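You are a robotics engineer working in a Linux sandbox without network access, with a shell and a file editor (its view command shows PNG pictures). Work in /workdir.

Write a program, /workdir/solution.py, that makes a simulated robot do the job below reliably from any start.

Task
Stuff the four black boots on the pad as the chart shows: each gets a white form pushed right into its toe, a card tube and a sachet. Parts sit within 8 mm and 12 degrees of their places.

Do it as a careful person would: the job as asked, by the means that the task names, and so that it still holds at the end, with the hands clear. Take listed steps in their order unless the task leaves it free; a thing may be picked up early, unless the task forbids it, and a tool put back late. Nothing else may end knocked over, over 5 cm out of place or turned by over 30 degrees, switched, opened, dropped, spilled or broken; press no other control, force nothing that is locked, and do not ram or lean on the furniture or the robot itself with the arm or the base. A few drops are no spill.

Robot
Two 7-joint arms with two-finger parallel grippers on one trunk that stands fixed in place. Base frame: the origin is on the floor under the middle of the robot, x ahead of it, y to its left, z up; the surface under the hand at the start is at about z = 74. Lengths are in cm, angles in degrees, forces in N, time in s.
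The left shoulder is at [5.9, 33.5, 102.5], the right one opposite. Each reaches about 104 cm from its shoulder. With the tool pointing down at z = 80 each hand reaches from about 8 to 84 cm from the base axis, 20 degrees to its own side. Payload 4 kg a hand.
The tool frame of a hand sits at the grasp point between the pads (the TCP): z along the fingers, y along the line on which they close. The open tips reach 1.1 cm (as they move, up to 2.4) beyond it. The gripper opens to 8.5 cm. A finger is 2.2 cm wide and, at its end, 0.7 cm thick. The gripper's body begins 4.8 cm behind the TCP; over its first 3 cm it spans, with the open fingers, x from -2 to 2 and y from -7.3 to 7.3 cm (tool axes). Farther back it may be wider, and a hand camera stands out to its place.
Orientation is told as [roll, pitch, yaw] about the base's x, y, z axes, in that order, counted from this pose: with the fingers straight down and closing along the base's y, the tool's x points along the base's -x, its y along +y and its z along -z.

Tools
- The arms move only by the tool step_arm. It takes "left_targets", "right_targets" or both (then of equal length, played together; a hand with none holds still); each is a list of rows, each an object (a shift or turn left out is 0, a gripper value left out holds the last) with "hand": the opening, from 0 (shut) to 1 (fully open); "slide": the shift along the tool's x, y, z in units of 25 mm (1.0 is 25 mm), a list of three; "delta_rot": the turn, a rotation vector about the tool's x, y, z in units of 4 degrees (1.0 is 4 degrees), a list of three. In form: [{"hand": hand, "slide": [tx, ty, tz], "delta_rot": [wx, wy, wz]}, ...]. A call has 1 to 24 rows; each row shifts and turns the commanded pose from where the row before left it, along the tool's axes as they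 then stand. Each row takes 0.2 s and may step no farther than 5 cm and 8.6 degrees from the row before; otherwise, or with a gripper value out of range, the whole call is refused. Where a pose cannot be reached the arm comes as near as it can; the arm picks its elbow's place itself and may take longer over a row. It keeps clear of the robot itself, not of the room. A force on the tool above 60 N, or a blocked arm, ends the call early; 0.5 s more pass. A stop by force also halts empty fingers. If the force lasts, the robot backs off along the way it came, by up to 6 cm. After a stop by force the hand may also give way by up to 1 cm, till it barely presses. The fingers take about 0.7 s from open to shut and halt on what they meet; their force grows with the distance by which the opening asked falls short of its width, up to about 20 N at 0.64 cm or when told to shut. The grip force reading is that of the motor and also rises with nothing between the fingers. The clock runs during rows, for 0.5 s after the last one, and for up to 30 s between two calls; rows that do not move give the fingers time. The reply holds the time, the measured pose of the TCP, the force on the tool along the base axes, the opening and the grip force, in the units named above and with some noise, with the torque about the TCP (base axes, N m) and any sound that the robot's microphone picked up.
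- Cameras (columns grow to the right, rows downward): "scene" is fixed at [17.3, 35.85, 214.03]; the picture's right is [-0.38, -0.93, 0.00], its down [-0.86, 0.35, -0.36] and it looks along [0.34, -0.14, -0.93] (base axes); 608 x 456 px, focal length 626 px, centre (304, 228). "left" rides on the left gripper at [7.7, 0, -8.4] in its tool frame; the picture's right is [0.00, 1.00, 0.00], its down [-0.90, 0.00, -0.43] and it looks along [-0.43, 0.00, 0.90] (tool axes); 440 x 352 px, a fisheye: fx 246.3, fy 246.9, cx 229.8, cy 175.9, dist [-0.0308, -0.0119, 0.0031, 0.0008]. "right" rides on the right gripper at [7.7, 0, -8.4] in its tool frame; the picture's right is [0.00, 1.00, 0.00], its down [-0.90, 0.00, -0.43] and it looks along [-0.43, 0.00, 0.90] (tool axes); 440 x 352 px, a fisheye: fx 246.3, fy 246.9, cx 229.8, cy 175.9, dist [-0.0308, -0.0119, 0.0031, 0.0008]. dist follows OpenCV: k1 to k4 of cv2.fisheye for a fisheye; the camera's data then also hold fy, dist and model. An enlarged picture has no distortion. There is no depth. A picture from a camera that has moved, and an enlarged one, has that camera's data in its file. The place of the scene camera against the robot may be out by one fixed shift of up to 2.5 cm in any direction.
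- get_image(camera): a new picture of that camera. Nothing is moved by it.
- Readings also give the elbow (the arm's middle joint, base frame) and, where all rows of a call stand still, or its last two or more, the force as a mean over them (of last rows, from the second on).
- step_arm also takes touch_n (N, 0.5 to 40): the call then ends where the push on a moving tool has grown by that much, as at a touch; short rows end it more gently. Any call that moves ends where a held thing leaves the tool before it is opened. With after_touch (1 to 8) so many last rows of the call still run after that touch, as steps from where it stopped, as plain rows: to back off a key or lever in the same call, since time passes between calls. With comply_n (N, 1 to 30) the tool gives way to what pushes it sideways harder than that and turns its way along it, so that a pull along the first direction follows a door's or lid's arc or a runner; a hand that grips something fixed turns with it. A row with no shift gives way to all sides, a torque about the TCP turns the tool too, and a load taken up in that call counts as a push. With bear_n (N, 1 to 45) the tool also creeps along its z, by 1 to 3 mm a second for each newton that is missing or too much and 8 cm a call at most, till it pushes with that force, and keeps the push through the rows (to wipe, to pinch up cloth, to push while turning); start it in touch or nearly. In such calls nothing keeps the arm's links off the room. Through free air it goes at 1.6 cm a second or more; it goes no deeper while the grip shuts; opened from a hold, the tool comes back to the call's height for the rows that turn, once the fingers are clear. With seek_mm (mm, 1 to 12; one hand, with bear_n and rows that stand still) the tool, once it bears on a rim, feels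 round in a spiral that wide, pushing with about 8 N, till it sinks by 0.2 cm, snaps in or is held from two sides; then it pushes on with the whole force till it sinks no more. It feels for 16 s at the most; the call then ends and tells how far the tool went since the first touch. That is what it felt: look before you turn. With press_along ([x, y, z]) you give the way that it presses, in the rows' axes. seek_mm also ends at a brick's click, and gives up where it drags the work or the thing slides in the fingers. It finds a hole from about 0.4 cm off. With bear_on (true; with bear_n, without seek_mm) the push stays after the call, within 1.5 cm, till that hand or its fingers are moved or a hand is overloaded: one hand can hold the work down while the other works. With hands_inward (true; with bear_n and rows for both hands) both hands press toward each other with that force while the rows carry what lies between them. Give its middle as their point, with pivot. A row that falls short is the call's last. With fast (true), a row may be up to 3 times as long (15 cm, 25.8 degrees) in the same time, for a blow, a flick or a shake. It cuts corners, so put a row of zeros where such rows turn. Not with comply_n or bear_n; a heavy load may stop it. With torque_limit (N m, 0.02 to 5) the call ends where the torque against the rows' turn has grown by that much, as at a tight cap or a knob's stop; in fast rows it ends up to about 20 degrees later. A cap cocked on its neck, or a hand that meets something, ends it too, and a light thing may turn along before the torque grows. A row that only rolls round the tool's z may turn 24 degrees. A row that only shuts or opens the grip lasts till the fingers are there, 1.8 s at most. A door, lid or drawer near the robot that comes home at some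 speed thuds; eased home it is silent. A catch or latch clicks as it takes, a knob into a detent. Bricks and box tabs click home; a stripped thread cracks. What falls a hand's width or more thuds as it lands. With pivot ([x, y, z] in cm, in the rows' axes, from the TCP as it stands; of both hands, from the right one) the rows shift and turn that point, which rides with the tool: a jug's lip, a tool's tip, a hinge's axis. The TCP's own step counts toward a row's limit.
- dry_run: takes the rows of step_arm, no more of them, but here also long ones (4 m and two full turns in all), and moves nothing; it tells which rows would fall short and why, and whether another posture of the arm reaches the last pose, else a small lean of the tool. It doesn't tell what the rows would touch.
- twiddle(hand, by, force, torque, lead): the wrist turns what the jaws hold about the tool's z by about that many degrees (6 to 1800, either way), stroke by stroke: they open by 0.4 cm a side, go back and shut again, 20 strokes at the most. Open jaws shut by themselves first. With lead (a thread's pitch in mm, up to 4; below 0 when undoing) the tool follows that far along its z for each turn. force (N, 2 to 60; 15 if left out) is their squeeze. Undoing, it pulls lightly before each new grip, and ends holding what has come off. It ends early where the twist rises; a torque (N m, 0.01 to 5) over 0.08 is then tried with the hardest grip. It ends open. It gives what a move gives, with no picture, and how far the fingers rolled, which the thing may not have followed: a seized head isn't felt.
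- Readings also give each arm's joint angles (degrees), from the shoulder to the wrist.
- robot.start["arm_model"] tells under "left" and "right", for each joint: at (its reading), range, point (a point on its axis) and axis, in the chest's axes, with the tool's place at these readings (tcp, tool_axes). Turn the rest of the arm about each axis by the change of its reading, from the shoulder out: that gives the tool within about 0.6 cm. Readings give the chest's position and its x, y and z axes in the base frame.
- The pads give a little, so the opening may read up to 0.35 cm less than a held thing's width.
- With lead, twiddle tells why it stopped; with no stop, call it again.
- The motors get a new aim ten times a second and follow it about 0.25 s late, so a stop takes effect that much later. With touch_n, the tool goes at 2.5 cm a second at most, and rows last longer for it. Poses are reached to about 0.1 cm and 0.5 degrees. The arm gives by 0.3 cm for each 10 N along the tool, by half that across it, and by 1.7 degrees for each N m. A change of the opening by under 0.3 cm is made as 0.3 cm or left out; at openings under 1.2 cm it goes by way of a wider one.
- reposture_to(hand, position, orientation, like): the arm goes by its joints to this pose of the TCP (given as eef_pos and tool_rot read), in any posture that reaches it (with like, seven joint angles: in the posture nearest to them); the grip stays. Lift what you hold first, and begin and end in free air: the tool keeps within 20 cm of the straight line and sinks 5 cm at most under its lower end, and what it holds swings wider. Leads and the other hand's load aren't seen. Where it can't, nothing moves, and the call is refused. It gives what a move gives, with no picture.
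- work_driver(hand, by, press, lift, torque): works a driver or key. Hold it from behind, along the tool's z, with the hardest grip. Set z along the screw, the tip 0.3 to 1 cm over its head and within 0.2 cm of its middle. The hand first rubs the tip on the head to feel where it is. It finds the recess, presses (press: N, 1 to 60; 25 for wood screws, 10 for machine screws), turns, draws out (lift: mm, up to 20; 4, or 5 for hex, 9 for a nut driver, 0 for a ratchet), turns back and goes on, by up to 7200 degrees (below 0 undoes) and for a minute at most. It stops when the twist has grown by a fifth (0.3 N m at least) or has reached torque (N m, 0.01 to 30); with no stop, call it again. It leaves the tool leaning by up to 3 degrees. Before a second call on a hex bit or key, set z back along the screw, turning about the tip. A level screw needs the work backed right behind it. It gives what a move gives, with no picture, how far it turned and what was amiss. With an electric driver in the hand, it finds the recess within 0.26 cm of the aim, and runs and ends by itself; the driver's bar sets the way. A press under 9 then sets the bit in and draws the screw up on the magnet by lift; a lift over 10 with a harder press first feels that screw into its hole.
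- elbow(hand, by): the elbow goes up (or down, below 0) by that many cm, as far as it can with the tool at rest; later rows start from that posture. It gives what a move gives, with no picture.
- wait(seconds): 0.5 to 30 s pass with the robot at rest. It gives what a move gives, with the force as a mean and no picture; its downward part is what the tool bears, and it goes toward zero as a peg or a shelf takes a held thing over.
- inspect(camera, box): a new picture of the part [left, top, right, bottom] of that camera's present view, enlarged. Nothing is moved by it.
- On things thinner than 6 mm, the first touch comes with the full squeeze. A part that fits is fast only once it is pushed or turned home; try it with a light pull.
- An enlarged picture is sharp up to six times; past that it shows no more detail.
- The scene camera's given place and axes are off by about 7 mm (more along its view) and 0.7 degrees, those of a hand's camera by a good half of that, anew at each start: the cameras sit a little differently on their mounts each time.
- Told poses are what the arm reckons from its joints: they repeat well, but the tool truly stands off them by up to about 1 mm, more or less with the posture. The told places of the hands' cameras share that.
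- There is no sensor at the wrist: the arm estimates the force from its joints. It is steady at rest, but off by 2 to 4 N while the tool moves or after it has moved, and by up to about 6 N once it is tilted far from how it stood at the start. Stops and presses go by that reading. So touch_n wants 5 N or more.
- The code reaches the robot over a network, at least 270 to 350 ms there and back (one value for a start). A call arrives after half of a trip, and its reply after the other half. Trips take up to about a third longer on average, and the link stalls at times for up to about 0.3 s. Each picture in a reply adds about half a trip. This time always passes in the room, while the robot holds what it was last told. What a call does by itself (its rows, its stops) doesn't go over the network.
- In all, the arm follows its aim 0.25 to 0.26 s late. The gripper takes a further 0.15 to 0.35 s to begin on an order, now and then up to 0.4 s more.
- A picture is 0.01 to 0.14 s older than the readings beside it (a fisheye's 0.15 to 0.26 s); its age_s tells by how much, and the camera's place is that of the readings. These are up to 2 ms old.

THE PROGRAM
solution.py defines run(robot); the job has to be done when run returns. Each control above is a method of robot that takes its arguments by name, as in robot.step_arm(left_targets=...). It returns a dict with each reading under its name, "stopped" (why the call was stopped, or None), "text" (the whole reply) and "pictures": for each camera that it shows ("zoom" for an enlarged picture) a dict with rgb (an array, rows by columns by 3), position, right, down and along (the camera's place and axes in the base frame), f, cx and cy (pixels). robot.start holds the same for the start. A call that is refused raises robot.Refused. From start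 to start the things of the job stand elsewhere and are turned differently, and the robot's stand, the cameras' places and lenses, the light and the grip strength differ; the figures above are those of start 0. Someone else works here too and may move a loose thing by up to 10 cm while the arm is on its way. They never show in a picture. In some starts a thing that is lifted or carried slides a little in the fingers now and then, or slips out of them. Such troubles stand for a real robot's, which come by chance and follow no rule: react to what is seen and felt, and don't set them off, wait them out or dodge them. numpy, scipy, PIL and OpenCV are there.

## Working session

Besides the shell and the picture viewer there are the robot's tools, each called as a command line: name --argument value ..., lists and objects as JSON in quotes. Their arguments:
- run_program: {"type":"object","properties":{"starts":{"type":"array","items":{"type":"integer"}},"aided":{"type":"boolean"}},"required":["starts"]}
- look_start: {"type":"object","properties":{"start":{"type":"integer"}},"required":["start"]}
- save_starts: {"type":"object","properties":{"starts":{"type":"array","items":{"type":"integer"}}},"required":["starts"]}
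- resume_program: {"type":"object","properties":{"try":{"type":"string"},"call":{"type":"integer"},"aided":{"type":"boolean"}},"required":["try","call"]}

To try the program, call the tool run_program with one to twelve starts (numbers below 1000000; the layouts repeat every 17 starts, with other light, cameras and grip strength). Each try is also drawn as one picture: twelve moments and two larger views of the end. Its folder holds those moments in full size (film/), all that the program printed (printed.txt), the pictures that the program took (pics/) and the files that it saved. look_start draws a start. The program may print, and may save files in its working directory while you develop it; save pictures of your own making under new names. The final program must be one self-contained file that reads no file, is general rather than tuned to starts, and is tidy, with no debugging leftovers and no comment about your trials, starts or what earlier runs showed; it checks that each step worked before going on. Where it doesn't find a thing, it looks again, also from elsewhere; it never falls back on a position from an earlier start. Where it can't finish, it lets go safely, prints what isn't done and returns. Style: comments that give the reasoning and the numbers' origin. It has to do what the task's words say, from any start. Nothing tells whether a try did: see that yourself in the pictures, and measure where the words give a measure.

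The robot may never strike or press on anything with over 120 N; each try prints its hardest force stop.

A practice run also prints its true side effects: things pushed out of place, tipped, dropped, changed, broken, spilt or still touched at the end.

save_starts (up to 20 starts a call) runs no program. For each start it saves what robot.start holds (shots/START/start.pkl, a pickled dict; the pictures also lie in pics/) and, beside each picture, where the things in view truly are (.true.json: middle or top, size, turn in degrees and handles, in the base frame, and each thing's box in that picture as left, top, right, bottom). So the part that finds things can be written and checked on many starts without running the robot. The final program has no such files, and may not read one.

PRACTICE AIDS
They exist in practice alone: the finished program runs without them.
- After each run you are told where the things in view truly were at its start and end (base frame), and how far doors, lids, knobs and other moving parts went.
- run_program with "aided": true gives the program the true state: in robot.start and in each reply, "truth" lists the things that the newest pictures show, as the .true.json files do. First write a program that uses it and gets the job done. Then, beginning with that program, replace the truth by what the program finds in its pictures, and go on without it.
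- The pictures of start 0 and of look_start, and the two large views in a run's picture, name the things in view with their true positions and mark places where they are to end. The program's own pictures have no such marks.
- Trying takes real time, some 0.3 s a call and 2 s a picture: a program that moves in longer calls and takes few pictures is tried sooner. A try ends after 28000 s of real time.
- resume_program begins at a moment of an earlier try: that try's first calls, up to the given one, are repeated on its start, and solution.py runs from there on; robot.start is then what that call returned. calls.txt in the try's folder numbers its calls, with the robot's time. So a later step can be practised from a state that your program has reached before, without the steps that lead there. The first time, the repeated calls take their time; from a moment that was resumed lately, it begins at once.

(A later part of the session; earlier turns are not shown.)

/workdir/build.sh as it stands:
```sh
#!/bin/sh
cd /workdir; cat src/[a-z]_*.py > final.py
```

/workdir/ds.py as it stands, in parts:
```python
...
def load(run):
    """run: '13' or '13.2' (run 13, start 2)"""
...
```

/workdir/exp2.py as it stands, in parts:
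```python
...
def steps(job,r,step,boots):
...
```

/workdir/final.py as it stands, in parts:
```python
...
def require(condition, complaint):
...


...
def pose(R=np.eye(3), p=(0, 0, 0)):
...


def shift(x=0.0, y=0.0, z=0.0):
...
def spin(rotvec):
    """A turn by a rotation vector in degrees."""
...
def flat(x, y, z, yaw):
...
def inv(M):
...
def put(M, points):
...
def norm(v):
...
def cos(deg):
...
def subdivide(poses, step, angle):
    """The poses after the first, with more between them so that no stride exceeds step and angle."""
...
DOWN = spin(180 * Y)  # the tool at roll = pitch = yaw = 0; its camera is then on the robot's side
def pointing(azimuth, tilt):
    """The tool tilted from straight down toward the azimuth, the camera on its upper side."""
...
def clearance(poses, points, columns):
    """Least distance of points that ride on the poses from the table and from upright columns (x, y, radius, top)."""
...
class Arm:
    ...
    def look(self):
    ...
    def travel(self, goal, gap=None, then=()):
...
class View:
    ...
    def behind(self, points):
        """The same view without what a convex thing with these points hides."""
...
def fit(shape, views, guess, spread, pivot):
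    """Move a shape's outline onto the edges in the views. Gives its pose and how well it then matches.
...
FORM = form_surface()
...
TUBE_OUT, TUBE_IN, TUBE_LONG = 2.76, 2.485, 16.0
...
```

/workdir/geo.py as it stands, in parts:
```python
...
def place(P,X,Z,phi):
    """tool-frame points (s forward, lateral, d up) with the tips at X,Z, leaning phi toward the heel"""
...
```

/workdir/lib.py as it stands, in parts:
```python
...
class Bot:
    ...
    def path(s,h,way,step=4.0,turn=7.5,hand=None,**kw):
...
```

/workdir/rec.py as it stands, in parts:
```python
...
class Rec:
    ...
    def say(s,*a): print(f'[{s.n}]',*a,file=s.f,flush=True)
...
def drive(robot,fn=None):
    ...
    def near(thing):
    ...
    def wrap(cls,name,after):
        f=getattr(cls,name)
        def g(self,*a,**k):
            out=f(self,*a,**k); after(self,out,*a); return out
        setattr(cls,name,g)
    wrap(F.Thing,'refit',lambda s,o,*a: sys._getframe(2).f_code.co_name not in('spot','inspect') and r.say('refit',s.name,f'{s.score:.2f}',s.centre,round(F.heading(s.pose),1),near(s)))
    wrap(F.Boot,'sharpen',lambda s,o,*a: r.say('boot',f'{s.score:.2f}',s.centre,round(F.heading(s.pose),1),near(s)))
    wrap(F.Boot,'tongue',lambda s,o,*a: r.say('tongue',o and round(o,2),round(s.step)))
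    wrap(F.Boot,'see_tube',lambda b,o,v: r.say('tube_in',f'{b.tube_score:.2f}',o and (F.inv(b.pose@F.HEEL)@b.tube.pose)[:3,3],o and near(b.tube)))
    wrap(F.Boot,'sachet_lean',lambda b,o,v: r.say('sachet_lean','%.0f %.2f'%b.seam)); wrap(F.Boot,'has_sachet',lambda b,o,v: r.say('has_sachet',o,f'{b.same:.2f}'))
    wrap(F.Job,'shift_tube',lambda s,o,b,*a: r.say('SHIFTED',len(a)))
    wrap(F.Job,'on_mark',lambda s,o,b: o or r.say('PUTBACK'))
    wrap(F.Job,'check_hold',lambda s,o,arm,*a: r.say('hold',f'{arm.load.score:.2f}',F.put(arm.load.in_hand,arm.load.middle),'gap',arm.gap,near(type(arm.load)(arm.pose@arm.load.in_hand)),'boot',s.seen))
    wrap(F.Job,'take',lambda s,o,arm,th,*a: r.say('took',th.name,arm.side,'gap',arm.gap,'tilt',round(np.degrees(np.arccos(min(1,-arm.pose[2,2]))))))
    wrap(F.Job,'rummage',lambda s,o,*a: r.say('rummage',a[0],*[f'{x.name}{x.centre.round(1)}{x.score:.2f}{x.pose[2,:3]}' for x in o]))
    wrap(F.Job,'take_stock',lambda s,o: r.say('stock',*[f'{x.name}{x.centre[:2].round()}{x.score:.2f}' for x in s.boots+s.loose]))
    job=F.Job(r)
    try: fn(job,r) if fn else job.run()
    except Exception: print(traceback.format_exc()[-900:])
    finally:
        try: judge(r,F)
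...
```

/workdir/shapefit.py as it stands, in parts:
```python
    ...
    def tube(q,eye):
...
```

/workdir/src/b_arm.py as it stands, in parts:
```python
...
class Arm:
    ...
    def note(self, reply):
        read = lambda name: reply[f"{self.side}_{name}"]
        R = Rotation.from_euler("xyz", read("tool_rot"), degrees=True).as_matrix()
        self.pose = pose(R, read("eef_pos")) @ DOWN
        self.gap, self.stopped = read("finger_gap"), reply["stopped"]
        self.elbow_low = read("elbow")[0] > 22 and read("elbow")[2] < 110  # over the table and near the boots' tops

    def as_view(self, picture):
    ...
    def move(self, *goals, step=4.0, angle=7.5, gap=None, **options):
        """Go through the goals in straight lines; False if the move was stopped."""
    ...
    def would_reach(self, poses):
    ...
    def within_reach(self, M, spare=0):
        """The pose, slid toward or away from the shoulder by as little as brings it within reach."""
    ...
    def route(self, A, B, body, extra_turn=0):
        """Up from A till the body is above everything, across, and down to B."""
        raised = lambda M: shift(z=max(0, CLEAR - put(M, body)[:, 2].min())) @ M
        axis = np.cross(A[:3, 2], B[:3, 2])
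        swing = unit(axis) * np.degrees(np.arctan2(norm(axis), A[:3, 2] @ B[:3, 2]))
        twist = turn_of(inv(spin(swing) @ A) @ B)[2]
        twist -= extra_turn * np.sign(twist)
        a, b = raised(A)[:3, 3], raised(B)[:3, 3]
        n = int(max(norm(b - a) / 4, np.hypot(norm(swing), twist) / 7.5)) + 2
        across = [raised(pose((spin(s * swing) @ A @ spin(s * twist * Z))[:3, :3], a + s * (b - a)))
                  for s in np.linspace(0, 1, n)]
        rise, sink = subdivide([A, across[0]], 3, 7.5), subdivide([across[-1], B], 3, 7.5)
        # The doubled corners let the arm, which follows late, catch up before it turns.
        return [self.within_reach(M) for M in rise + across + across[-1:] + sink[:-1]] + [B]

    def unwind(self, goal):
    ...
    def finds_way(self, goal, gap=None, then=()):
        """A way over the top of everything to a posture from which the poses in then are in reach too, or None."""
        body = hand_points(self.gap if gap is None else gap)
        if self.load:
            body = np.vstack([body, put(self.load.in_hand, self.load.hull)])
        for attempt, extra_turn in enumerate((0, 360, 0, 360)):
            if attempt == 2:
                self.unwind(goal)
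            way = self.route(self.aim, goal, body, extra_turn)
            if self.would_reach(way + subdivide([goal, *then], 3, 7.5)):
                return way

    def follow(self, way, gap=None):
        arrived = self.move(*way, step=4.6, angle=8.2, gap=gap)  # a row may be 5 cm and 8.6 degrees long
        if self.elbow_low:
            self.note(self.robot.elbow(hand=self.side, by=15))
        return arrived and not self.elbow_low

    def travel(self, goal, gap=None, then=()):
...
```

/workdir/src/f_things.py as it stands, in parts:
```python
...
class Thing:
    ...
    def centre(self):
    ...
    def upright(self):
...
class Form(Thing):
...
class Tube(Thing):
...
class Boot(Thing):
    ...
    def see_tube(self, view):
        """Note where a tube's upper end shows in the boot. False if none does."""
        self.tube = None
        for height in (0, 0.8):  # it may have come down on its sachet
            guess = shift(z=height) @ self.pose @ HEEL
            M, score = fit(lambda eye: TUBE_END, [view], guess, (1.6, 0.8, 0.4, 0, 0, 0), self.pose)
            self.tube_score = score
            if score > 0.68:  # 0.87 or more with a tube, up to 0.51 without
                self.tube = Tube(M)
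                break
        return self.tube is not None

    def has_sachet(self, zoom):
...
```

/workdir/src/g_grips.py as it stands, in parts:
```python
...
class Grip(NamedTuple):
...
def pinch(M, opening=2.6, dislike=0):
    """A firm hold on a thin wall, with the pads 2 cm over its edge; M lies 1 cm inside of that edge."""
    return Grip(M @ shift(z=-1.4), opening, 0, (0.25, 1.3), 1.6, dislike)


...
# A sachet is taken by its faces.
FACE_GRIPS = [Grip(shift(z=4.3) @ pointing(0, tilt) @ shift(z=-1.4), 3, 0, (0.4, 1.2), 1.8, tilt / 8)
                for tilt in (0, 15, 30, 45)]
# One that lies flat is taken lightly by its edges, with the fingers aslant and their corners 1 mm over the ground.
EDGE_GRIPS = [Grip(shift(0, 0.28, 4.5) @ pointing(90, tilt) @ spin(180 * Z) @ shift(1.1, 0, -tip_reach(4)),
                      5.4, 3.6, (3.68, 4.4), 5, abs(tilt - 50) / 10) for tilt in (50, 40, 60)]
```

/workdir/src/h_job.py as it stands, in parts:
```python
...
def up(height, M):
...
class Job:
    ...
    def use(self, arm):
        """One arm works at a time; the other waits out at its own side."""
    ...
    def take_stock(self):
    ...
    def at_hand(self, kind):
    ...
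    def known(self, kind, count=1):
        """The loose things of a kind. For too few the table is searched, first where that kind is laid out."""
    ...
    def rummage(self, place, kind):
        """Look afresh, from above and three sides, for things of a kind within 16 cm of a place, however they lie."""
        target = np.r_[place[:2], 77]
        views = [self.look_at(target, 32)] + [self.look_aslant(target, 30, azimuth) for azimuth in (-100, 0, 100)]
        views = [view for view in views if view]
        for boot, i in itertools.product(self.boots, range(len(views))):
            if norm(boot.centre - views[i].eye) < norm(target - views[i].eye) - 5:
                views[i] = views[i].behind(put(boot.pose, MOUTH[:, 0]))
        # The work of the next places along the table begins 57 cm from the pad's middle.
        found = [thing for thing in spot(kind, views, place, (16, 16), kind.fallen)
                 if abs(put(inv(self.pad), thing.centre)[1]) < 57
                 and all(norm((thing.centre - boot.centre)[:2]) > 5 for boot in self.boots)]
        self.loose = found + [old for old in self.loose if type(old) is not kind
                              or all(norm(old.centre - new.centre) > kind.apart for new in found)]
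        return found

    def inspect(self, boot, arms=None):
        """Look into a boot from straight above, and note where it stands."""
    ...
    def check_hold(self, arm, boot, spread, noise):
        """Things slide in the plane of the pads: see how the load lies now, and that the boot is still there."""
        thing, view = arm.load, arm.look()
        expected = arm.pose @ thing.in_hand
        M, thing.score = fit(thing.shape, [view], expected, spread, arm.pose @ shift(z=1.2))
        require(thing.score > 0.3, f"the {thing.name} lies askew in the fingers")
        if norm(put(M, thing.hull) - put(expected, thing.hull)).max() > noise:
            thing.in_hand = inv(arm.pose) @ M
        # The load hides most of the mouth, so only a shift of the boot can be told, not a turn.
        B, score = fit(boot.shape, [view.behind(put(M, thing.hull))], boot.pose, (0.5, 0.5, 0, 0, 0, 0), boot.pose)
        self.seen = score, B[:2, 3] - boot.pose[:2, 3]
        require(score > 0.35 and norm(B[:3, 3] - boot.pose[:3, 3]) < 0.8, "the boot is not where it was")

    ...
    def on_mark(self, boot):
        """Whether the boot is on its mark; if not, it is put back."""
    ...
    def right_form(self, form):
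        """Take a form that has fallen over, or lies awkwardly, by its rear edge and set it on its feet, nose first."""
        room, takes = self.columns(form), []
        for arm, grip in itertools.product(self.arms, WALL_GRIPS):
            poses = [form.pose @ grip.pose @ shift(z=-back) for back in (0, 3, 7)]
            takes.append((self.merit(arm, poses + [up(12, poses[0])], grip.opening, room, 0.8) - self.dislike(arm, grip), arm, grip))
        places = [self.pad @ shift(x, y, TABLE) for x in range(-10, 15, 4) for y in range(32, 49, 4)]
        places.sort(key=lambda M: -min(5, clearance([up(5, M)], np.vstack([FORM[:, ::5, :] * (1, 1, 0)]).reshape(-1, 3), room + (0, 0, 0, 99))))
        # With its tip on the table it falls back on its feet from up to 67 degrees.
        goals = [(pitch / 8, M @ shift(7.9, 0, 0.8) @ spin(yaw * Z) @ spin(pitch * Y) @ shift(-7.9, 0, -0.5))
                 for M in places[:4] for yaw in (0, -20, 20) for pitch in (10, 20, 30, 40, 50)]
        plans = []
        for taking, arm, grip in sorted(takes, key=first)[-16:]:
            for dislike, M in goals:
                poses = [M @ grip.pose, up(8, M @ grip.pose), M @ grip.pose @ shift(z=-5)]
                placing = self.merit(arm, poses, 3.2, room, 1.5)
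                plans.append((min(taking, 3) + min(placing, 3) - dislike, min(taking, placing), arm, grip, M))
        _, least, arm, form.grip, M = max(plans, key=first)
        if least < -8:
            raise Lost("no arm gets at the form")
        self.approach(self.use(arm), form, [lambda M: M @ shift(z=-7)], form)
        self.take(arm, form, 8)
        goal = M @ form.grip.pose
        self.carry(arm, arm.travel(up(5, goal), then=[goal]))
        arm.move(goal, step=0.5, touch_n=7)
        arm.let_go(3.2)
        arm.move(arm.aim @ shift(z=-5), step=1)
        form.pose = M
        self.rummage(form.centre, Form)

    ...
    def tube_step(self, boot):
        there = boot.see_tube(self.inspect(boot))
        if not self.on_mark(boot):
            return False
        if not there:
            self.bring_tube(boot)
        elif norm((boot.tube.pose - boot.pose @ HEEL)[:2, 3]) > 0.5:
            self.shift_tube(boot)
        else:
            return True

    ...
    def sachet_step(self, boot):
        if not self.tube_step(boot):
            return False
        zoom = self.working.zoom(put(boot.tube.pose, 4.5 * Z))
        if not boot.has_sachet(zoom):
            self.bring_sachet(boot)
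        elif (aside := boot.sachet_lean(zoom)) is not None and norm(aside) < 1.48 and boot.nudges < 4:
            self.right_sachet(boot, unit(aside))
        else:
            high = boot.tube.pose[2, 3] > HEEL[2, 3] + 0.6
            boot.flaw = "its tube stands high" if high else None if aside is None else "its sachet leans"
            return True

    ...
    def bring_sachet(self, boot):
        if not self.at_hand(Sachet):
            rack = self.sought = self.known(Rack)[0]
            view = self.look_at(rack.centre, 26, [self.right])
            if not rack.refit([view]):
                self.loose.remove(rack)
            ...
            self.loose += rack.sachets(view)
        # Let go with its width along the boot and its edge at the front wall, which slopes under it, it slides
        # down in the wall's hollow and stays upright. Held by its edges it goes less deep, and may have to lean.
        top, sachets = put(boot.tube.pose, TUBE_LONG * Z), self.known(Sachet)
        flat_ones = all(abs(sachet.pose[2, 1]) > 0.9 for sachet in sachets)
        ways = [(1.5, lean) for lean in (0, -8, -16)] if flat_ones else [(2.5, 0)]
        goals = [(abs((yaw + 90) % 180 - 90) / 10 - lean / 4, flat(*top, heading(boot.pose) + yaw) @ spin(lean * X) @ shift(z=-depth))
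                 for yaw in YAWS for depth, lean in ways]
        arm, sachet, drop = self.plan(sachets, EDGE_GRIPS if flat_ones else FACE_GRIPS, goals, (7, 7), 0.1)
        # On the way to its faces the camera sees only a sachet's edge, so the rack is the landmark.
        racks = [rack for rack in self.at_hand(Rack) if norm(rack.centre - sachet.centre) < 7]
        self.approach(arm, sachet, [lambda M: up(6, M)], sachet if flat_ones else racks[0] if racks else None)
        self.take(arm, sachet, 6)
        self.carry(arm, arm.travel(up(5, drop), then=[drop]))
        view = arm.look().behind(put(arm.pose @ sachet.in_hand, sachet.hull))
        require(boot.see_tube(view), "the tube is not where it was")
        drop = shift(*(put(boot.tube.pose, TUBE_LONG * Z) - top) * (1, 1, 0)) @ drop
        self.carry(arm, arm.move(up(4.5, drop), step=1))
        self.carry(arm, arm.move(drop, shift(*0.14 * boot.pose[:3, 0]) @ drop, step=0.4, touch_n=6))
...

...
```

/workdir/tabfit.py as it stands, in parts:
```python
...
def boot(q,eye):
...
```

View /workdir/v/a.png

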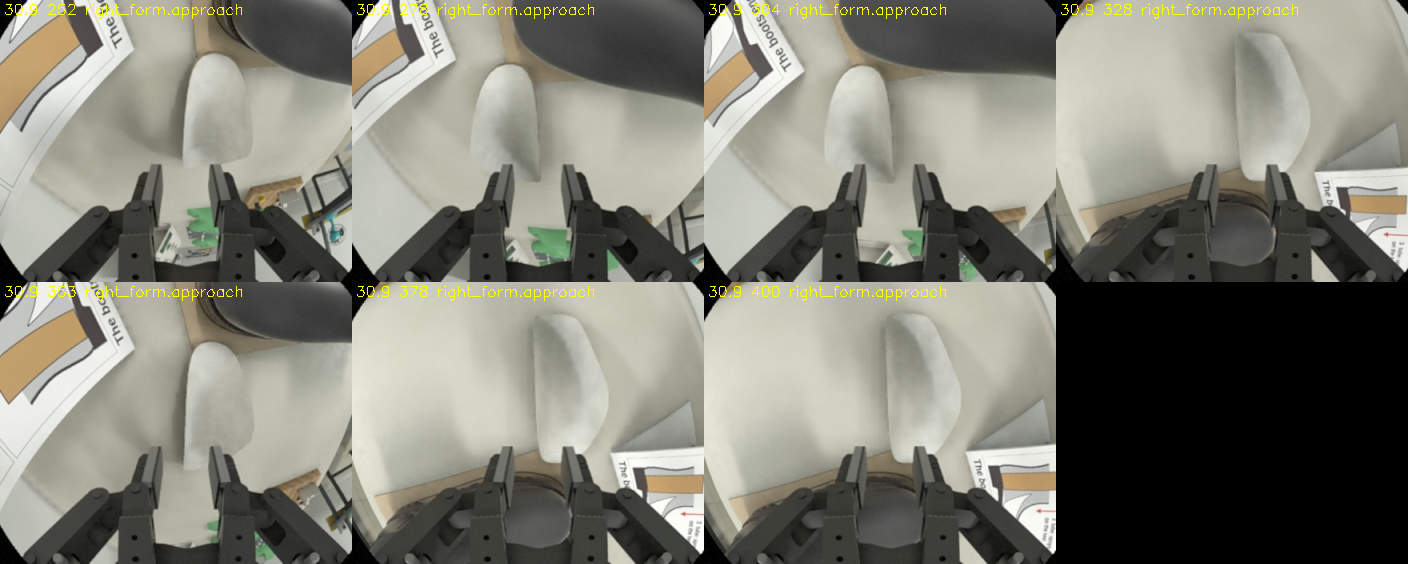

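```bash
cd /workdir && python - <<'E'
from vis import *
for run in ('30.9','30.4','30.7','30.12','19.22','20.26'):
    R=ds.load(run)
    print(run,'push',sorted({(e['read']['left_finger_gap']) for e in R['log'] if 'push_form' in e['tag'] and e['name']=='step_arm'})[:4],
      sorted({round(e['read']['left_finger_force']) for e in R['log'] if 'push_form' in e['tag'] and e['name']=='step_arm'})[-3:],
      'small',[(e['n'],e['read'][s+'_finger_gap'],e['read'][s+'_finger_force']) for e in R['log'] for s in ('left','right') if e['tag'].endswith('.grip') and e['read'][s+'_finger_gap']<0.4][:14])
E
```

```text
30.9 push [0.0] [31, 32] small [(77, 0.0, 31.4), (137, 0.0, 31.1), (230, 0.0, 31.2), (254, 0.12, 31.3), (280, 0.12, 31.8), (306, 0.12, 30.9), (330, 0.12, 30.9), (355, 0.12, 31.1), (380, 0.12, 31.9), (402, 0.12, 31.6), (425, 0.12, 31.5), (450, 0.12, 30.9), (629, 0.0, 27.8), (679, 0.0, 28.1)]
30.4 push [0.0] [27, 28, 29] small [(77, 0.0, 29.4), (136, 0.0, 28.9), (196, 0.0, 28.6), (537, 0.0, 28.6), (598, 0.0, 25.4), (682, 0.0, 28.9), (834, 0.0, 26.2)]
30.7 push [0.0] [32, 34, 35] small [(77, 0.0, 34.2), (136, 0.0, 34.2), (197, 0.0, 34.4), (752, 0.0, 31.1), (847, 0.0, 31.7), (878, 0.0, 34.6), (949, 0.0, 31.7), (983, 0.0, 34.5)]
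30.12 push [0.0] [16, 17, 18] small [(80, 0.0, 18.6), (139, 0.0, 18.6), (205, 0.0, 18.6), (458, 0.0, 17.9), (513, 0.0, 18.3), (562, 0.0, 18.4)]
19.22 push [0.0] [21, 22, 23] small []
20.26 push [0.0] [32, 33, 34] small []
```

```bash
cd /workdir && python - <<'E'
import ds,numpy as np,glob,pickle,collections
np.set_printoptions(suppress=True,precision=1,linewidth=170)
for run in sorted(glob.glob('runs/019*')+glob.glob('runs/020*')+glob.glob('runs/030*')):
    try: R=pickle.load(open(run+'/rec.pkl','rb'))
    except Exception as e: continue
    c=collections.defaultdict(list)
    for e in R['log']:
        if e['name']!='step_arm': continue
        for s in ('left','right'):
            x,y,z=e['read'][s+'_elbow']
            if x>18 and z<118: c[s[0]+':'+e['tag'].split('.')[0]].append((z,x,y))
    print(run[5:],{k:(len(v),[round(a) for a in min(v)]) for k,v in c.items()}, 'elbow calls',sum(e['name']=='elbow' for e in R['log']))
E
grep -h sachet_lean runs/0{19,2[0-9],30}*/log.txt | awk '$3>19{print $4}' | sort -n | uniq -c | tr '\n' ' '; grep -n "1.48\|nudges" src_old27/*.py src_old17/*.py | cut -c1-220
```

```text
019_start22 {} elbow calls 0
019_start25 {} elbow calls 0
019_start30 {'l:form_step': (2, [118, 34, 61]), 'l:bring_sachet': (1, [117, 37, 8]), 'l:take': (1, [117, 37, 8])} elbow calls 0
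019_start31 {} elbow calls 0
020_start23 {} elbow calls 0
020_start24 {} elbow calls 0
020_start25 {} elbow calls 0
020_start26 {} elbow calls 0
030_start12 {'l:form_step': (8, [105, 45, 48]), 'l:known': (2, [116, 32, 63]), 'r:recover': (4, [90, 22, -70]), 'r:known': (2, [115, 41, -53]), 'l:recover': (1, [110, 48, 33])} elbow calls 1
030_start4 {'l:recover': (5, [106, 44, 50]), 'l:form_step': (5, [103, 47, 43]), 'l:known': (4, [115, 30, 65]), 'r:known': (1, [108, 39, -59]), 'r:recover': (1, [118, 41, -51]), 'l:bring_sachet': (4, [114, 45, 22]), 'l:take': (1, [115, 40, 11]), 'l:sachet_step': (1, [118, 38, 10])} elbow calls 2
030_start7 {'l:recover': (6, [102, 32, 0]), 'l:known': (5, [98, 20, 72]), 'l:bring_tube': (9, [109, 20, 72]), 'l:take': (2, [115, 44, 20]), 'l:let_go': (1, [109, 20, 72]), 'r:recover': (2, [111, 24, -70]), 'r:bring_tube': (4, [111, 47, -28]), 'r:take': (1, [111, 47, -28]), 'r:known': (7, [94, 26, -69])} elbow calls 6
030_start9 {'l:known': (2, [116, 46, 35]), 'l:recover': (15, [105, 48, 33]), 'l:bring_tube': (1, [118, 44, 26]), 'l:take': (3, [108, 47, 26]), 'r:recover': (6, [92, 31, -66]), 'l:bring_sachet': (11, [100, 48, 29]), 'l:sachet_step': (1, [113, 41, 13]), 'l:tube_step': (1, [117, 39, 55])} elbow calls 7
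      1 0.10       1 0.15       4 0.20       2 0.25       3 0.30       1 0.35       2 0.55       1 0.70       3 0.80       2 0.90       1 0.95       2 1.00       3 1.05       3 1.10       4 1.15      10 1.20       8 1.25       4 1.30       7 1.35      10 1.40       5 1.45      12 1.50 src_old27/f_things.py:122:        self.served, self.nudges = False, 0
src_old27/h_job.py:399:        elif (aside := boot.sachet_lean(zoom)) is not None and norm(aside) < 1.42 and boot.nudges < 3:
src_old27/h_job.py:409:        boot.nudges += 1
```

```bash
cd /workdir && cat > t49.py <<'E'
import ds,numpy as np,glob,pickle,re
np.set_printoptions(suppress=True,precision=1,linewidth=170)
for run in sorted(glob.glob('runs/0[123]*')):
    try: L=open(run+'/log.txt').read()
    except Exception: continue
    hits=[(int(m[1]),float(m[2]),float(m[3])) for m in re.finditer(r'\[(\d+)\] sachet_lean (\S+) (\S+)',L)]
    if not any(a>=1.4 and s>19 for n,s,a in hits): continue
    try: R=pickle.load(open(run+'/rec.pkl','rb'))
    except Exception: continue
    E={e['n']:e for e in R['log']}; out=[]
    for n,s,a in hits:
        e=E[n-1] if E[n-1]['truth'] else E[n]
        if not e['truth'] or not e['pics']: continue
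        p=next(iter(e['pics'].values())); eye=np.array(p['position'])
        S=[t for t in e['truth'] if 'sachet' in t['name'] and np.hypot(*(np.array(t['centre'])-eye)[:2])<3.5]
        out.append(f"{n}:{s:.0f}/{a:.2f}"+(f"=t{S[0]['tilt']}z{S[0]['centre'][2]}" if S else '=?'))
    print(run[5:],' '.join(out))
E
python t49.py
```

```text
026_start101 169:29/0.70=t8z80.3 183:32/1.00=t14z80.3 197:15/1.05=t1z80.3 211:39/1.20=t10z80.3 225:40/1.50=t19z80.3 239:38/1.40=t15z80.3 262:23/0.95=t10z80.3 276:20/0.35=t1z80.3 290:20/1.00=t14z80.3 304:21/1.05=t15z80.3 318:24/0.25=t1z80.3 338:14/0.20=t2z80.3 352:33/1.20=t13z80.3 366:36/1.15=t13z80.3 380:43/1.40=t20z80.2 394:14/1.10=t2z80.3 414:15/1.15=? 428:47/1.50=? 442:44/1.35=? 456:42/1.35=? 470:21/0.20=?
026_start24 170:14/0.95=t2z80.3 184:37/1.50=t19z80.2 198:29/1.20=t12z80.3 212:30/1.20=t13z80.3 226:30/1.20=t14z80.3 246:11/0.95=t2z80.3 260:30/1.05=t13z80.3 274:12/0.15=t1z80.3 288:30/1.25=t13z80.3 302:14/0.35=t2z80.3 316:30/0.90=t12z80.3 330:38/1.50=t16z80.3 354:27/1.10=t12z80.3 368:17/0.05=t1z80.3 382:16/0.00=t1z80.3 396:32/1.45=t16z80.3 410:16/0.10=t1z80.3 430:19/0.10=? 444:32/0.80=? 458:18/0.15=? 472:38/1.40=? 486:19/-0.20=? 500:15/0.60=?
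026_start26 169:12/0.30=t2z80.3 183:13/-0.05=t1z80.3 197:29/1.30=t15z80.3 211:11/0.25=t1z80.3 225:35/1.45=t18z80.2 239:13/0.25=t1z80.3 260:11/0.20=t2z80.3 274:34/1.25=t12z80.3 288:32/1.45=t14z80.3 302:37/1.40=t14z80.3 316:35/1.30=t16z80.3 341:17/0.10=t2z80.3 355:18/0.30=t2z80.3 369:30/1.25=t14z80.3 383:17/0.20=t2z80.3 397:42/1.50=t19z80.2 411:32/1.25=t15z80.3 432:15/0.50=t2z80.3 446:13/0.55=t2z80.3 460:17/0.55=t2z80.3 474:13/0.60=t2z80.3
026_start30 193:12/1.15=t2z80.3 207:15/0.30=t1z80.3 221:12/0.40=t2z80.3 235:15/0.20=t1z80.3 258:21/0.15=t2z80.3 272:39/1.40=t22z80.2 286:26/0.20=t1z80.3 300:40/1.05=t11z80.3 314:24/0.30=t2z80.3 328:34/1.50=t22z80.2 342:32/1.30=t21z80.2 362:16/0.25=t2z80.3 376:37/1.10=t15z80.3 390:16/0.05=t2z80.3 404:20/0.20=t2z80.3 418:41/1.45=t15z80.3 432:34/1.20=t18z80.3 457:15/0.40=? 471:32/0.90=? 485:14/1.15=? 499:16/0.70=? 513:49/1.40=? 527:44/1.35=?
027_start101 168:14/1.10=t1z80.3 182:34/1.25=t15z80.3 197:38/1.30=t20z80.2 212:13/0.95=t1z80.3 226:41/1.35=t16z80.3 241:14/1.10=t1z80.3 264:19/0.20=t2z80.3 278:18/0.85=t15z80.3 311:15/0.15=t2z80.3 325:39/1.20=t14z80.3 340:14/0.35=t1z80.3 354:44/1.40=t21z80.2 369:15/0.25=t1z80.3 383:41/1.15=t11z80.3 398:16/0.25=t1z80.3 418:16/0.35=? 432:15/0.50=? 446:42/1.15=? 461:23/0.30=? 475:44/1.20=? 490:17/0.10=?
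027_start24 169:28/0.80=t8z80.3 184:13/1.05=t1z80.3 198:31/1.25=t12z80.3 213:12/0.90=t1z80.3 227:33/1.10=t16z80.3 242:14/0.45=t1z80.3 262:13/1.10=t2z80.3 276:13/1.45=t2z80.3 290:32/1.15=t13z80.3 305:12/1.00=t2z80.3 319:11/1.10=t2z80.3 344:19/0.10=t2z80.3 358:31/1.35=t15z80.3 373:17/0.05=t1z80.3 387:46/1.50=t19z80.2 402:22/0.30=t1z80.3 416:32/1.40=t20z80.2 431:30/1.40=t20z80.2 451:19/0.25=? 465:43/1.50=? 480:15/0.25=? 494:40/1.35=? 509:14/0.25=? 523:42/1.50=? 538:15/0.20=?
027_start26 171:15/0.25=t2z80.3 185:12/0.40=t2z80.3 199:20/0.20=t2z80.3 213:14/0.40=t2z80.3 234:10/0.20=t2z80.3 248:36/1.25=t13z80.3 263:12/0.60=t1z80.3 277:35/1.50=t20z80.2 292:11/1.15=t1z80.3 306:31/1.20=t10z80.3 321:32/1.45=t18z80.2 346:17/0.20=t2z80.3 360:40/1.50=t21z80.2 375:39/1.40=t18z80.2 390:17/0.35=t1z80.3 404:35/1.35=t12z80.3 419:18/0.20=t1z80.3 440:15/0.50=t2z80.3 454:36/1.25=t15z80.3 469:13/0.50=t1z80.3 483:13/0.45=t2z80.3 497:32/1.20=t11z80.3 512:15/0.65=t1z80.3
030_start4 584:19/0.40=t2z80.3 639:40/1.50=t15z80.3
```

```bash
cd /workdir && cp -r src src_old30 && python - <<'E'
import re
def sub(f,a,b,n=1):
    s=open(f).read(); assert s.count(a)>=1,(f,a); open(f,'w').write(s.replace(a,b) if n==0 else s.replace(a,b,n))
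A='src/b_arm.py'
sub(A,'''        self.gap, self.stopped = read("finger_gap"), reply["stopped"]
        self.elbow_low = read("elbow")[0] > 22 and read("elbow")[2] < 110  # over the table and near the boots' tops
''','''        self.gap, self.elbow, self.stopped = read("finger_gap"), read("elbow"), reply["stopped"]
''')
sub(A,'''        """Up from A till the body is above everything, across, and down to B."""''','''        """Two legs: up from A till the body is above everything and across; then down to B."""''')
sub(A,'''        rise, sink = subdivide([A, across[0]], 3, 7.5), subdivide([across[-1], B], 3, 7.5)
        # The doubled corners let the arm, which follows late, catch up before it turns.
        return [self.within_reach(M) for M in rise + across + across[-1:] + sink[:-1]] + [B]
''','''        # The corner at the top comes twice, which lets the arm catch up before it turns.
        over = [self.within_reach(M) for M in subdivide([A, across[0]], 3, 7.5) + across]
        down = [self.within_reach(M) for M in subdivide([across[-1], B], 3, 7.5)[:-1]]
        return (over, down + [B]) if down else (over + [B],)
''')
sub(A,'''            if self.would_reach(way + subdivide([goal, *then], 3, 7.5)):''','''            if self.would_reach(sum(way, []) + subdivide([goal, *then], 3, 7.5)):''')
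sub(A,'''        arrived = self.move(*way, step=4.6, angle=8.2, gap=gap)  # a row may be 5 cm and 8.6 degrees long
        if self.elbow_low:
            self.note(self.robot.elbow(hand=self.side, by=15))
        return arrived and not self.elbow_low
''','''        for leg in way:
            if not self.move(*leg, step=4.6, angle=8.2, gap=gap):  # a row may be 5 cm and 8.6 degrees long
                return False
            if self.elbow[0] > 20 and self.elbow[2] < 116:  # over the table: it must not come down to the chart's top
                self.note(self.robot.elbow(hand=self.side, by=20))
        return True
''')
G='src/g_grips.py'
sub(G,'''    return Grip(M @ shift(z=-1.4), opening, 0, (0.25, 1.3), 1.6, dislike)''','''    return Grip(M @ shift(z=-1.4), opening, 0, (0.05, 1.3), 1.6, dislike)  # a flat wall reads 0.12, a curved one 0.7''')
sub(G,'''FACE_GRIPS = [Grip(shift(z=4.3) @ pointing(0, tilt) @ shift(z=-1.4), 3, 0, (0.4, 1.2), 1.8, tilt / 8)
                for''','''FACE_GRIPS = [Grip(shift(z=4.3) @ pointing(0, tilt) @ shift(z=-1.4), 3, 0, (0.4, 1.2), 1.8, tilt / 8)
              for''')
sub(G,'''                      5.4, 3.6,''','''                   5.4, 3.6,''')
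J='src/h_job.py'
sub(J,''' is not None and norm(aside) < 1.48 and boot.nudges < 4:''',''' is not None and boot.nudges < 4:''')
E
grep -n "hold" runs/0{19,20}*/log.txt | awk '{print $3}' | sort -n | head -8 | tr '\n' ' '; echo; grep -h "\] hold" runs/0{19,20,29,30}*/log.txt | grep "gap 5" | awk '{print $3}' | sort -n | uniq -c | tr '\n' ' '; echo;  grep -h "\] hold" runs/0{19,20,29,30}*/log.txt | grep "gap 0" | awk '{print $3}' | sort -n | uniq -c | tr '\n' ' '; grep -h -A1 "took tube.*tilt [34]" runs/030*/log.txt | grep hold | cut -c1-150
```

```text
0.35 0.41 0.41 0.42 0.44 0.44 0.45 0.45 
      1 0.33       1 0.60       1 0.64       1 0.65       1 0.66       2 0.67       2 0.68       1 0.69       4 0.70       3 0.71       5 0.72       1 0.73       1 0.74       3 0.75       2 0.76       1 0.77       1 0.78       3 0.79       2 0.80       2 0.81       2 0.82       1 0.83       1 0.84       1 0.85       1 0.86       2 0.90       1 0.91 
      1 0.35       2 0.41       1 0.42       2 0.44       2 0.45       2 0.46       3 0.47       3 0.48       5 0.49       3 0.50       3 0.51       2 0.52       2 0.53       3 0.54       2 0.55       2 0.56       1 0.58       1 0.59       1 0.60       1 0.63       1 0.67 [346] hold 0.70 [-3.65  0.    7.17] gap 5.43 err [0.04 0.01] yaw 110.0 tilt 2 boot (np.float64(0.9326244557160527), array([-0.02,  0.2 ]))
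[434] hold 0.76 [-5.39 -0.01  5.97] gap 5.37 err [-0.04  0.11] yaw 121.0 tilt 178 boot (np.float64(0.6590697185913148), array([-0.07, -0.  ]))
[473] hold 0.72 [-3.65  0.    7.17] gap 5.36 err [-0.02  0.01] yaw -47.0 tilt 2 boot (np.float64(0.8430566281601181), array([-0.16,  0.01]))
[393] hold 0.70 [-4.69  0.    6.44] gap 5.4 err [0.09 0.05] yaw -111.0 tilt 2 boot (np.float64(0.9313387126363516), array([-0.05,  0.2 ]))
[452] hold 0.64 [-4.69  0.    6.44] gap 5.43 err [ 0.02 -0.03] yaw 114.0 tilt 2 boot (np.float64(0.9346785564313969), array([-0.16, -0.03]))
[472] hold 0.75 [-3.65  0.    7.17] gap 5.43 err [0.   0.05] yaw 171.0 tilt 2 boot (np.float64(0.9023504710794363), array([-0.19,  0.1 ]))
[494] hold 0.33 [-5.24  0.09  6.38] gap 5.32 err [-1.94  0.3 ] yaw 91.0 tilt 173 boot (np.float64(0.3982708434542922), array([ 0.38, -0.15]))
[565] hold 0.70 [-3.65  0.    7.17] gap 5.38 err [0.06 0.  ] yaw -140.0 tilt 2 boot (np.float64(0.6775566896625341), array([-0.07,  0.2 ]))
[605] hold 0.72 [-3.65  0.    7.17] gap 5.34 err [-0.08  0.02] yaw -74.0 tilt 2 boot (np.float64(0.7320787351233373), array([-0.09, -0.01]))
```

```bash
cd /workdir && grep "tube_in" runs/030_start7/log.txt | awk '{n=substr($1,2)+0} n>1010 && n<1110' | cut -c1-80; grep "tube_in" runs/030_start9/log.txt | awk '{n=substr($1,2)+0} n>895 && n<905' | cut -c1-80; python ds.py 30.7 786,848,929,1020,1059,1101 3 1.0; grep -h tube_in runs/0{19,20,30}*/log.txt | grep True | awk '{print $3}' | sort -n | uniq -c | head -12 | tr '\n' ' '
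```

```text
[1020] tube_in 0.53 False False
[1047] tube_in 0.98 [0.1  0.03 0.01] err [ 0.01 -0.05] yaw -110.0 tilt 2
[1059] tube_in 0.37 False False
[1086] tube_in 0.98 [0.1  0.03 0.01] err [ 0.02 -0.07] yaw -110.0 tilt 2
[1101] tube_in 0.43 False False
[900] tube_in 0.92 [-0.34 -0.02 -0.15] err [-0.13 -0.06] yaw -107.0 tilt 1
```

View /workdir/v/a.png

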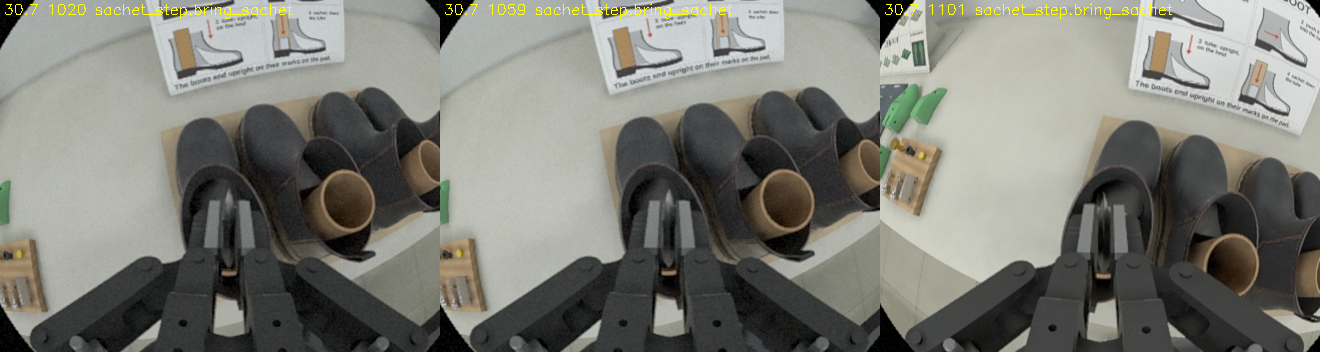

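```bash
cd /workdir && python - <<'E'
def sub(f,a,b,n=1):
    s=open(f).read(); assert s.count(a)>=1,(f,a); open(f,'w').write(s.replace(a,b) if n==0 else s.replace(a,b,n))
J='src/h_job.py'; T='src/f_things.py'
sub(T,'''        """Note where a tube's upper end shows in the boot. False if none does."""
        self.tube = None
        for''','''        """The tube whose upper end shows in the boot, or None."""
        for''')
sub(T,'''                self.tube = Tube(M)
                break
        return self.tube is not None
''','''                return Tube(M)
''')
sub(J,'''        there = boot.see_tube(self.inspect(boot))
        if not self.on_mark(boot):
            return False
        if not there:''','''        boot.tube = boot.see_tube(self.inspect(boot))
        if not self.on_mark(boot):
            return False
        if boot.tube is None:''')
sub(J,'''        view = arm.look().behind(put(arm.pose @ sachet.in_hand, sachet.hull))
        require(boot.see_tube(view), "the tube is not where it was")
        drop = shift(*(put(boot.tube.pose, TUBE_LONG * Z) - top) * (1, 1, 0)) @ drop
''','''        tube = boot.see_tube(arm.look().behind(put(arm.pose @ sachet.in_hand, sachet.hull)))
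        require(tube or drop[2, 2] > -cos(20), "the tube is not where it was")  # fingers that come aslant hide it
        drop = shift(*(put((tube or boot.tube).pose, TUBE_LONG * Z) - top) * (1, 1, 0)) @ drop
''')
sub(J,'''        # Let go with its width along the boot and its edge at the front wall, which slopes under it, it slides
        # down in the wall's hollow and stays upright. Held by its edges it goes less deep, and may have to lean.
        top, sachets = put(boot.tube.pose, TUBE_LONG * Z), self.known(Sachet)
        flat_ones = all(abs(sachet.pose[2, 1]) > 0.9 for sachet in sachets)
        ways = [(1.5, lean) for lean in (0, -8, -16)] if flat_ones else [(2.5, 0)]
''','''        surest = max(sachet.score for sachet in self.known(Sachet))  # those in the slots all count alike
        sachets = [sachet for sachet in self.at_hand(Sachet) if sachet.score == surest]
        lies = abs(sachets[0].pose[2, 1]) > 0.5
        # Let go with its width along the boot and its edge at the front wall, which slopes under it, it slides
        # down in the wall's hollow and stays upright. Held by its edges it goes less deep, and may have to lean.
        top = put(boot.tube.pose, TUBE_LONG * Z)
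        ways = [(1.5, lean) for lean in (0, -8, -16)] if lies else [(2.5, 0)]
''')
sub(J,"EDGE_GRIPS if flat_ones else","EDGE_GRIPS if lies else")
sub(J,"sachet if flat_ones else racks","sachet if lies else racks")
sub(J,'''        target = np.r_[place[:2], 77]
        views''','''        target = np.r_[place[:2], 77]
        self.use(min(self.arms, key=lambda arm: norm(target - arm.shoulder)))
        views''')
sub(J,'''        # The work of the next places along the table begins 57 cm from the pad's middle.
''','''        # The table begins 28 cm ahead, and the work of the next places along it 57 cm from the pad's middle.
''')
sub(J,'''                 if abs(put(inv(self.pad), thing.centre)[1]) < 57
''','''                 if thing.centre[0] > 25 and abs(put(inv(self.pad), thing.centre)[1]) < 57
''')
sub(J,'''        M, thing.score = fit(thing.shape, [view], expected, spread, arm.pose @ shift(z=1.2))
        require(thing.score > 0.3, f"the {thing.name} lies askew in the fingers")
''','''        near, far = (fit(thing.shape, [view], expected, np.multiply(spread, k), arm.pose @ shift(z=1.2)) for k in (1, 3.5))
        M, thing.score = far if far[1] > near[1] + 0.1 else near  # so wide a search could also end on a false edge
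        self.both = near[1], far[1]
        require(thing.score > 0.85 * thing.sure, f"the {thing.name} lies askew in the fingers")
''')
sub(J,'''        places.sort(key=lambda M: -min(5, clearance([up(5, M)], np.vstack([FORM[:, ::5, :] * (1, 1, 0)]).reshape(-1, 3), room + (0, 0, 0, 99))))
''','''        places.sort(key=lambda M: -clearance([up(5, M)], Form.hull, room + (0, 0, 0, 99)))  # the most room aside first
''')
R='rec.py'
sub(R,"(F.inv(b.pose@F.HEEL)@b.tube.pose)[:3,3],o and near(b.tube)","(F.inv(b.pose@F.HEEL)@o.pose)[:3,3],o and near(o)")
sub(R,"r.say('hold',f'{arm.load.score:.2f}',","r.say('hold',f'{arm.load.score:.2f}','%.2f/%.2f'%s.both,")
E
cat >> exp2.py <<'E'
def shove(job,r,boot,d):
    """push a boot by its mouth with the shut fingers"""
    arm=job.use(job.left); way=[boot.pose@shift(x,y,z)@spin(90*Z)@DOWN@shift(z=-2.4) for x,y,z in ((-6,0,97),(-6,0,86),(-6+d[0],d[1],86),(-6+0.8*d[0],0.8*d[1],86),(-6+0.8*d[0],0.8*d[1],97))]
    arm.travel(way[0],0); arm.move(*way[1:],step=0.5); r.say('SHOVED',d)
def slide(job,r,boot,d,yaw):
    """move a boot off its mark, as someone else might"""
    mark,p=boot.mark,boot.pose; boot.mark=mark@flat(*d,0,yaw); job.on_mark(boot); boot.mark=mark; boot.pose=p; r.say('SLID',d,yaw)
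def misplace(job,r,kind,d,yaw=0):
    for t in job.at_hand(kind): t.pose=shift(*d,0)@t.pose@spin(yaw*Z)
    r.say('MISPLACED',kind.__name__,d)
def moved(job,r):
    job.take_stock(); B=job.boots
    slide(job,r,B[3],(4,-6),-15); steps(job,r,job.form_step,B[3:])
    f=job.at_hand(Form); f.sort(key=lambda t:t.centre[0]); f[0].pose=shift(5,-5,0)@f[0].pose@spin(20*Z); r.say('MISPLACED')
    steps(job,r,job.form_step,B[:1])
    for t in job.at_hand(Tube): t.pose=shift(-3,7,0)@t.pose
    steps(job,r,job.tube_step,[B[0],B[3]])
    slide(job,r,B[0],(5,3),10); job.at_hand(Rack)[0].pose=shift(6,-6,0)@job.at_hand(Rack)[0].pose@spin(25*Z)
    steps(job,r,job.sachet_step,[B[0]])
    for t in job.at_hand(Rack)+job.at_hand(Sachet): t.pose=shift(-4,6,0)@t.pose
    steps(job,r,job.sachet_step,[B[3]])
E
./build.sh; cat > solution.py <<'E'
import sys; sys.path.insert(0,'/workdir')
from rec import drive
import exp2
def run(robot): drive(robot,exp2.moved)
E
python -c "import final,exp2"
```

```text
(no output)
```

run_program --starts '[2,5,13]' --aided true

```text
start 2: the program ran to its end; ended at 1270 s after 575 calls; force stops 0; side effects: none; picture: runs/031_start2/film.png
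truly, at the start (base frame, cm): marked boot pad middle [52.2, 16.2, 74.2], turned -94.0 degrees; left black boot middle [53.5, 34.3, 84.2], turned -4.0 degrees; right black boot middle [52.6, 23.2, 84.2], turned -4.0 degrees; left black boot middle [51.5, 9.2, 84.2], turned -4.0 degrees; right black boot middle [50.7, -2.0, 84.2], turned -4.0 degrees; white shoe form middle [40.5, 48.5, 78.9], turned -7.0 degrees; card tube middle [56.0, -20.3, 82.0], turned -129.0 degrees; silica gel sachet middle [42.3, -16.2, 77.1], turned -89.0 degrees; white shoe form middle [42.0, 58.7, 78.9], turned -5.0 degrees; card tube middle [53.7, -36.7, 82.0], turned -65.0 degrees; silica gel sachet middle [42.4, -23.3, 77.1], turned -89.0 degrees; white shoe form middle [62.5, 48.4, 78.9], turned -6.0 degrees; card tube middle [66.3, -17.5, 82.0], turned -128.0 degrees; silica gel sachet middle [47.3, -16.1, 77.1], turned -89.0 degrees; white shoe form middle [65.4, 62.1, 78.9], turned 16.0 degrees; card tube middle [62.8, -29.7, 82.0], turned 161.0 degrees
truly, at the end (base frame, cm): marked boot pad middle [52.4, 16.2, 74.2], turned -95.0 degrees; left black boot middle [53.1, 34.3, 84.2], turned -6.0 degrees; right black boot middle [52.9, 23.2, 84.2], turned -5.0 degrees; left black boot middle [51.7, 9.2, 84.2], turned -5.0 degrees; right black boot middle [50.3, -1.9, 84.2], turned -8.0 degrees; white shoe form middle [54.2, -2.3, 81.4], turned -7.0 degrees; card tube middle [45.2, 35.3, 85.7], turned -149.0 degrees; card tube middle [53.7, -36.7, 82.0], turned -65.0 degrees; silica gel sachet middle [42.5, -23.3, 77.1], turned -89.0 degrees; white shoe form middle [62.5, 48.4, 78.9], turned -6.0 degrees; card tube middle [42.3, -0.8, 85.7], turned -136.0 degrees; silica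 gel sachet middle [47.3, -16.0, 77.1], turned -88.0 degrees; white shoe form middle [65.4, 62.1, 78.9], turned 16.0 degrees; card tube middle [62.8, -29.7, 82.0], turned 161.0 degrees; silica gel sachet middle [42.7, -0.8, 80.3], turned -7.0 degrees; sachet holder middle [44.9, -19.7, 75.1], turned -88.0 degrees
[129] Trouble: the form is not where it was.
[184] Trouble: the tube is not where it was.
[213] Trouble: the tube is not where it was.
[264] Trouble: the tube is not where it was.
[341] Trouble: the rack is not where it was.
[399] Trouble: the rack is not where it was.
[452] Trouble: the right arm finds no way to [ 42.  -1. 102.].
[490] Trouble: the right arm finds no way to [ 42.  -1. 102.].
[531] Trouble: the arm was stopped.
cpu 214 calls 575 t 1267.5

start 5: the program ran to its end; ended at 981 s after 448 calls; force stops 0; side effects: none; picture: runs/031_start5/film.png
truly, at the start (base frame, cm): marked boot pad middle [57.2, 11.8, 74.2], turned -92.0 degrees; left black boot middle [57.8, 30.0, 84.2], turned -2.0 degrees; right black boot middle [57.4, 18.8, 84.2], turned -2.0 degrees; left black boot middle [56.9, 4.8, 84.2], turned -2.0 degrees; right black boot middle [56.5, -6.3, 84.2], turned -2.0 degrees; white shoe form middle [46.9, 43.0, 78.9], turned 3.0 degrees; card tube middle [80.6, -16.3, 82.0], turned -4.0 degrees; silica gel sachet middle [50.1, -19.1, 77.1], turned -90.0 degrees; white shoe form middle [46.2, 57.1, 78.9], turned 3.0 degrees; card tube middle [61.9, -38.5, 82.0], turned 13.0 degrees; silica gel sachet middle [50.2, -26.3, 77.1], turned -90.0 degrees; white shoe form middle [66.2, 44.3, 78.9], turned 0.0 degrees; card tube middle [82.4, -28.1, 82.0], turned -163.0 degrees; silica gel sachet middle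 [55.1, -19.0, 77.1], turned -90.0 degrees; white shoe form middle [67.5, 55.0, 78.9], turned -3.0 degrees; card tube middle [64.0, -23.1, 82.0], turned -104.0 degrees
truly, at the end (base frame, cm): marked boot pad middle [57.4, 11.9, 74.2], turned -92.0 degrees; left black boot middle [57.3, 29.8, 84.2], turned -7.0 degrees; right black boot middle [57.6, 18.9, 84.2], turned -2.0 degrees; left black boot middle [57.1, 4.9, 84.2], turned -2.0 degrees; right black boot middle [56.2, -6.2, 84.2], turned -8.0 degrees; white shoe form middle [46.9, 43.0, 78.9], turned 3.0 degrees; card tube middle [80.6, -16.3, 82.0], turned -4.0 degrees; white shoe form middle [60.1, -6.8, 81.4], turned -7.0 degrees; card tube middle [48.2, -5.1, 85.7], turned 6.0 degrees; silica gel sachet middle [47.5, -5.0, 80.3], turned -9.0 degrees; card tube middle [82.4, -28.1, 82.0], turned -163.0 degrees; silica gel sachet middle [55.1, -19.3, 77.1], turned -90.0 degrees; white shoe form middle [67.5, 55.0, 78.9], turned -3.0 degrees; card tube middle [49.3, 31.3, 85.7], turned -115.0 degrees; silica gel sachet middle [55.1, -26.5, 77.1], turned -90.0 degrees; sachet holder middle [52.6, -22.9, 75.1], turned -90.0 degrees
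[173] Trouble: the tube is not where it was.
[225] Trouble: the tube is not where it was.
[252] Trouble: the tube is not where it was.
[324] Trouble: the rack is not where it was.
[382] Trouble: the rack is not where it was.
cpu 125 calls 448 t 978.2

start 13: the program ran to its end; ended at 1008 s after 477 calls; force stops 0; side effects: none; picture: runs/031_start13/film.png
truly, at the start (base frame, cm): marked boot pad middle [62.7, 20.4, 74.2], turned -96.0 degrees; left black boot middle [64.3, 38.5, 84.2], turned -6.0 degrees; right black boot middle [63.3, 27.4, 84.2], turned -6.0 degrees; left black boot middle [61.9, 13.4, 84.2], turned -6.0 degrees; right black boot middle [60.9, 2.3, 84.2], turned -6.0 degrees; white shoe form middle [50.9, 52.6, 78.9], turned 2.0 degrees; card tube middle [64.7, -13.0, 82.0], turned 173.0 degrees; silica gel sachet middle [48.4, -13.1, 77.1], turned -85.0 degrees; white shoe form middle [50.4, 61.8, 78.9], turned -2.0 degrees; card tube middle [61.6, -32.4, 82.0], turned -7.0 degrees; silica gel sachet middle [49.0, -20.3, 77.1], turned -85.0 degrees; white shoe form middle [71.7, 53.3, 78.9], turned -8.0 degrees; card tube middle [83.6, -12.7, 82.0], turned -150.0 degrees; silica gel sachet middle [53.4, -12.7, 77.1], turned -85.0 degrees; white shoe form middle [68.9, 68.4, 78.9], turned 33.0 degrees; card tube middle [78.8, -26.7, 82.0], turned 1.0 degrees
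truly, at the end (base frame, cm): marked boot pad middle [62.9, 20.4, 74.2], turned -96.0 degrees; left black boot middle [64.0, 38.5, 84.2], turned -8.0 degrees; right black boot middle [63.5, 27.4, 84.2], turned -6.0 degrees; left black boot middle [62.1, 13.5, 84.2], turned -6.0 degrees; right black boot middle [60.6, 2.4, 84.2], turned -9.0 degrees; white shoe form middle [50.9, 52.6, 78.9], turned 2.0 degrees; card tube middle [55.9, 39.7, 85.7], turned 149.0 degrees; white shoe form middle [64.4, 1.8, 81.4], turned -6.0 degrees; card tube middle [52.6, 3.6, 85.7], turned -17.0 degrees; silica gel sachet middle [49.0, -20.2, 77.1], turned -85.0 degrees; white shoe form middle [71.7, 53.3, 78.9], turned -8.0 degrees; card tube middle [83.6, -12.7, 82.0], turned -150.0 degrees; silica gel sachet middle [53.0, 3.5, 80.3], turned 174.0 degrees; white shoe form middle [67.8, 37.9, 81.4], turned -7.0 degrees; card tube middle [78.8, -26.7, 82.0], turned 1.0 degrees; silica gel sachet middle [54.0, -19.8, 77.1], turned -85.0 degrees
[156] Trouble: the tube is not where it was.
[206] Trouble: the tube is not where it was.
[229] Trouble: the tube is not where it was.
[263] Trouble: the tube is not where it was.
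[347] Trouble: the rack is not where it was.
[410] Trouble: the rack is not where it was.
cpu 117 calls 477 t 1006.2
```

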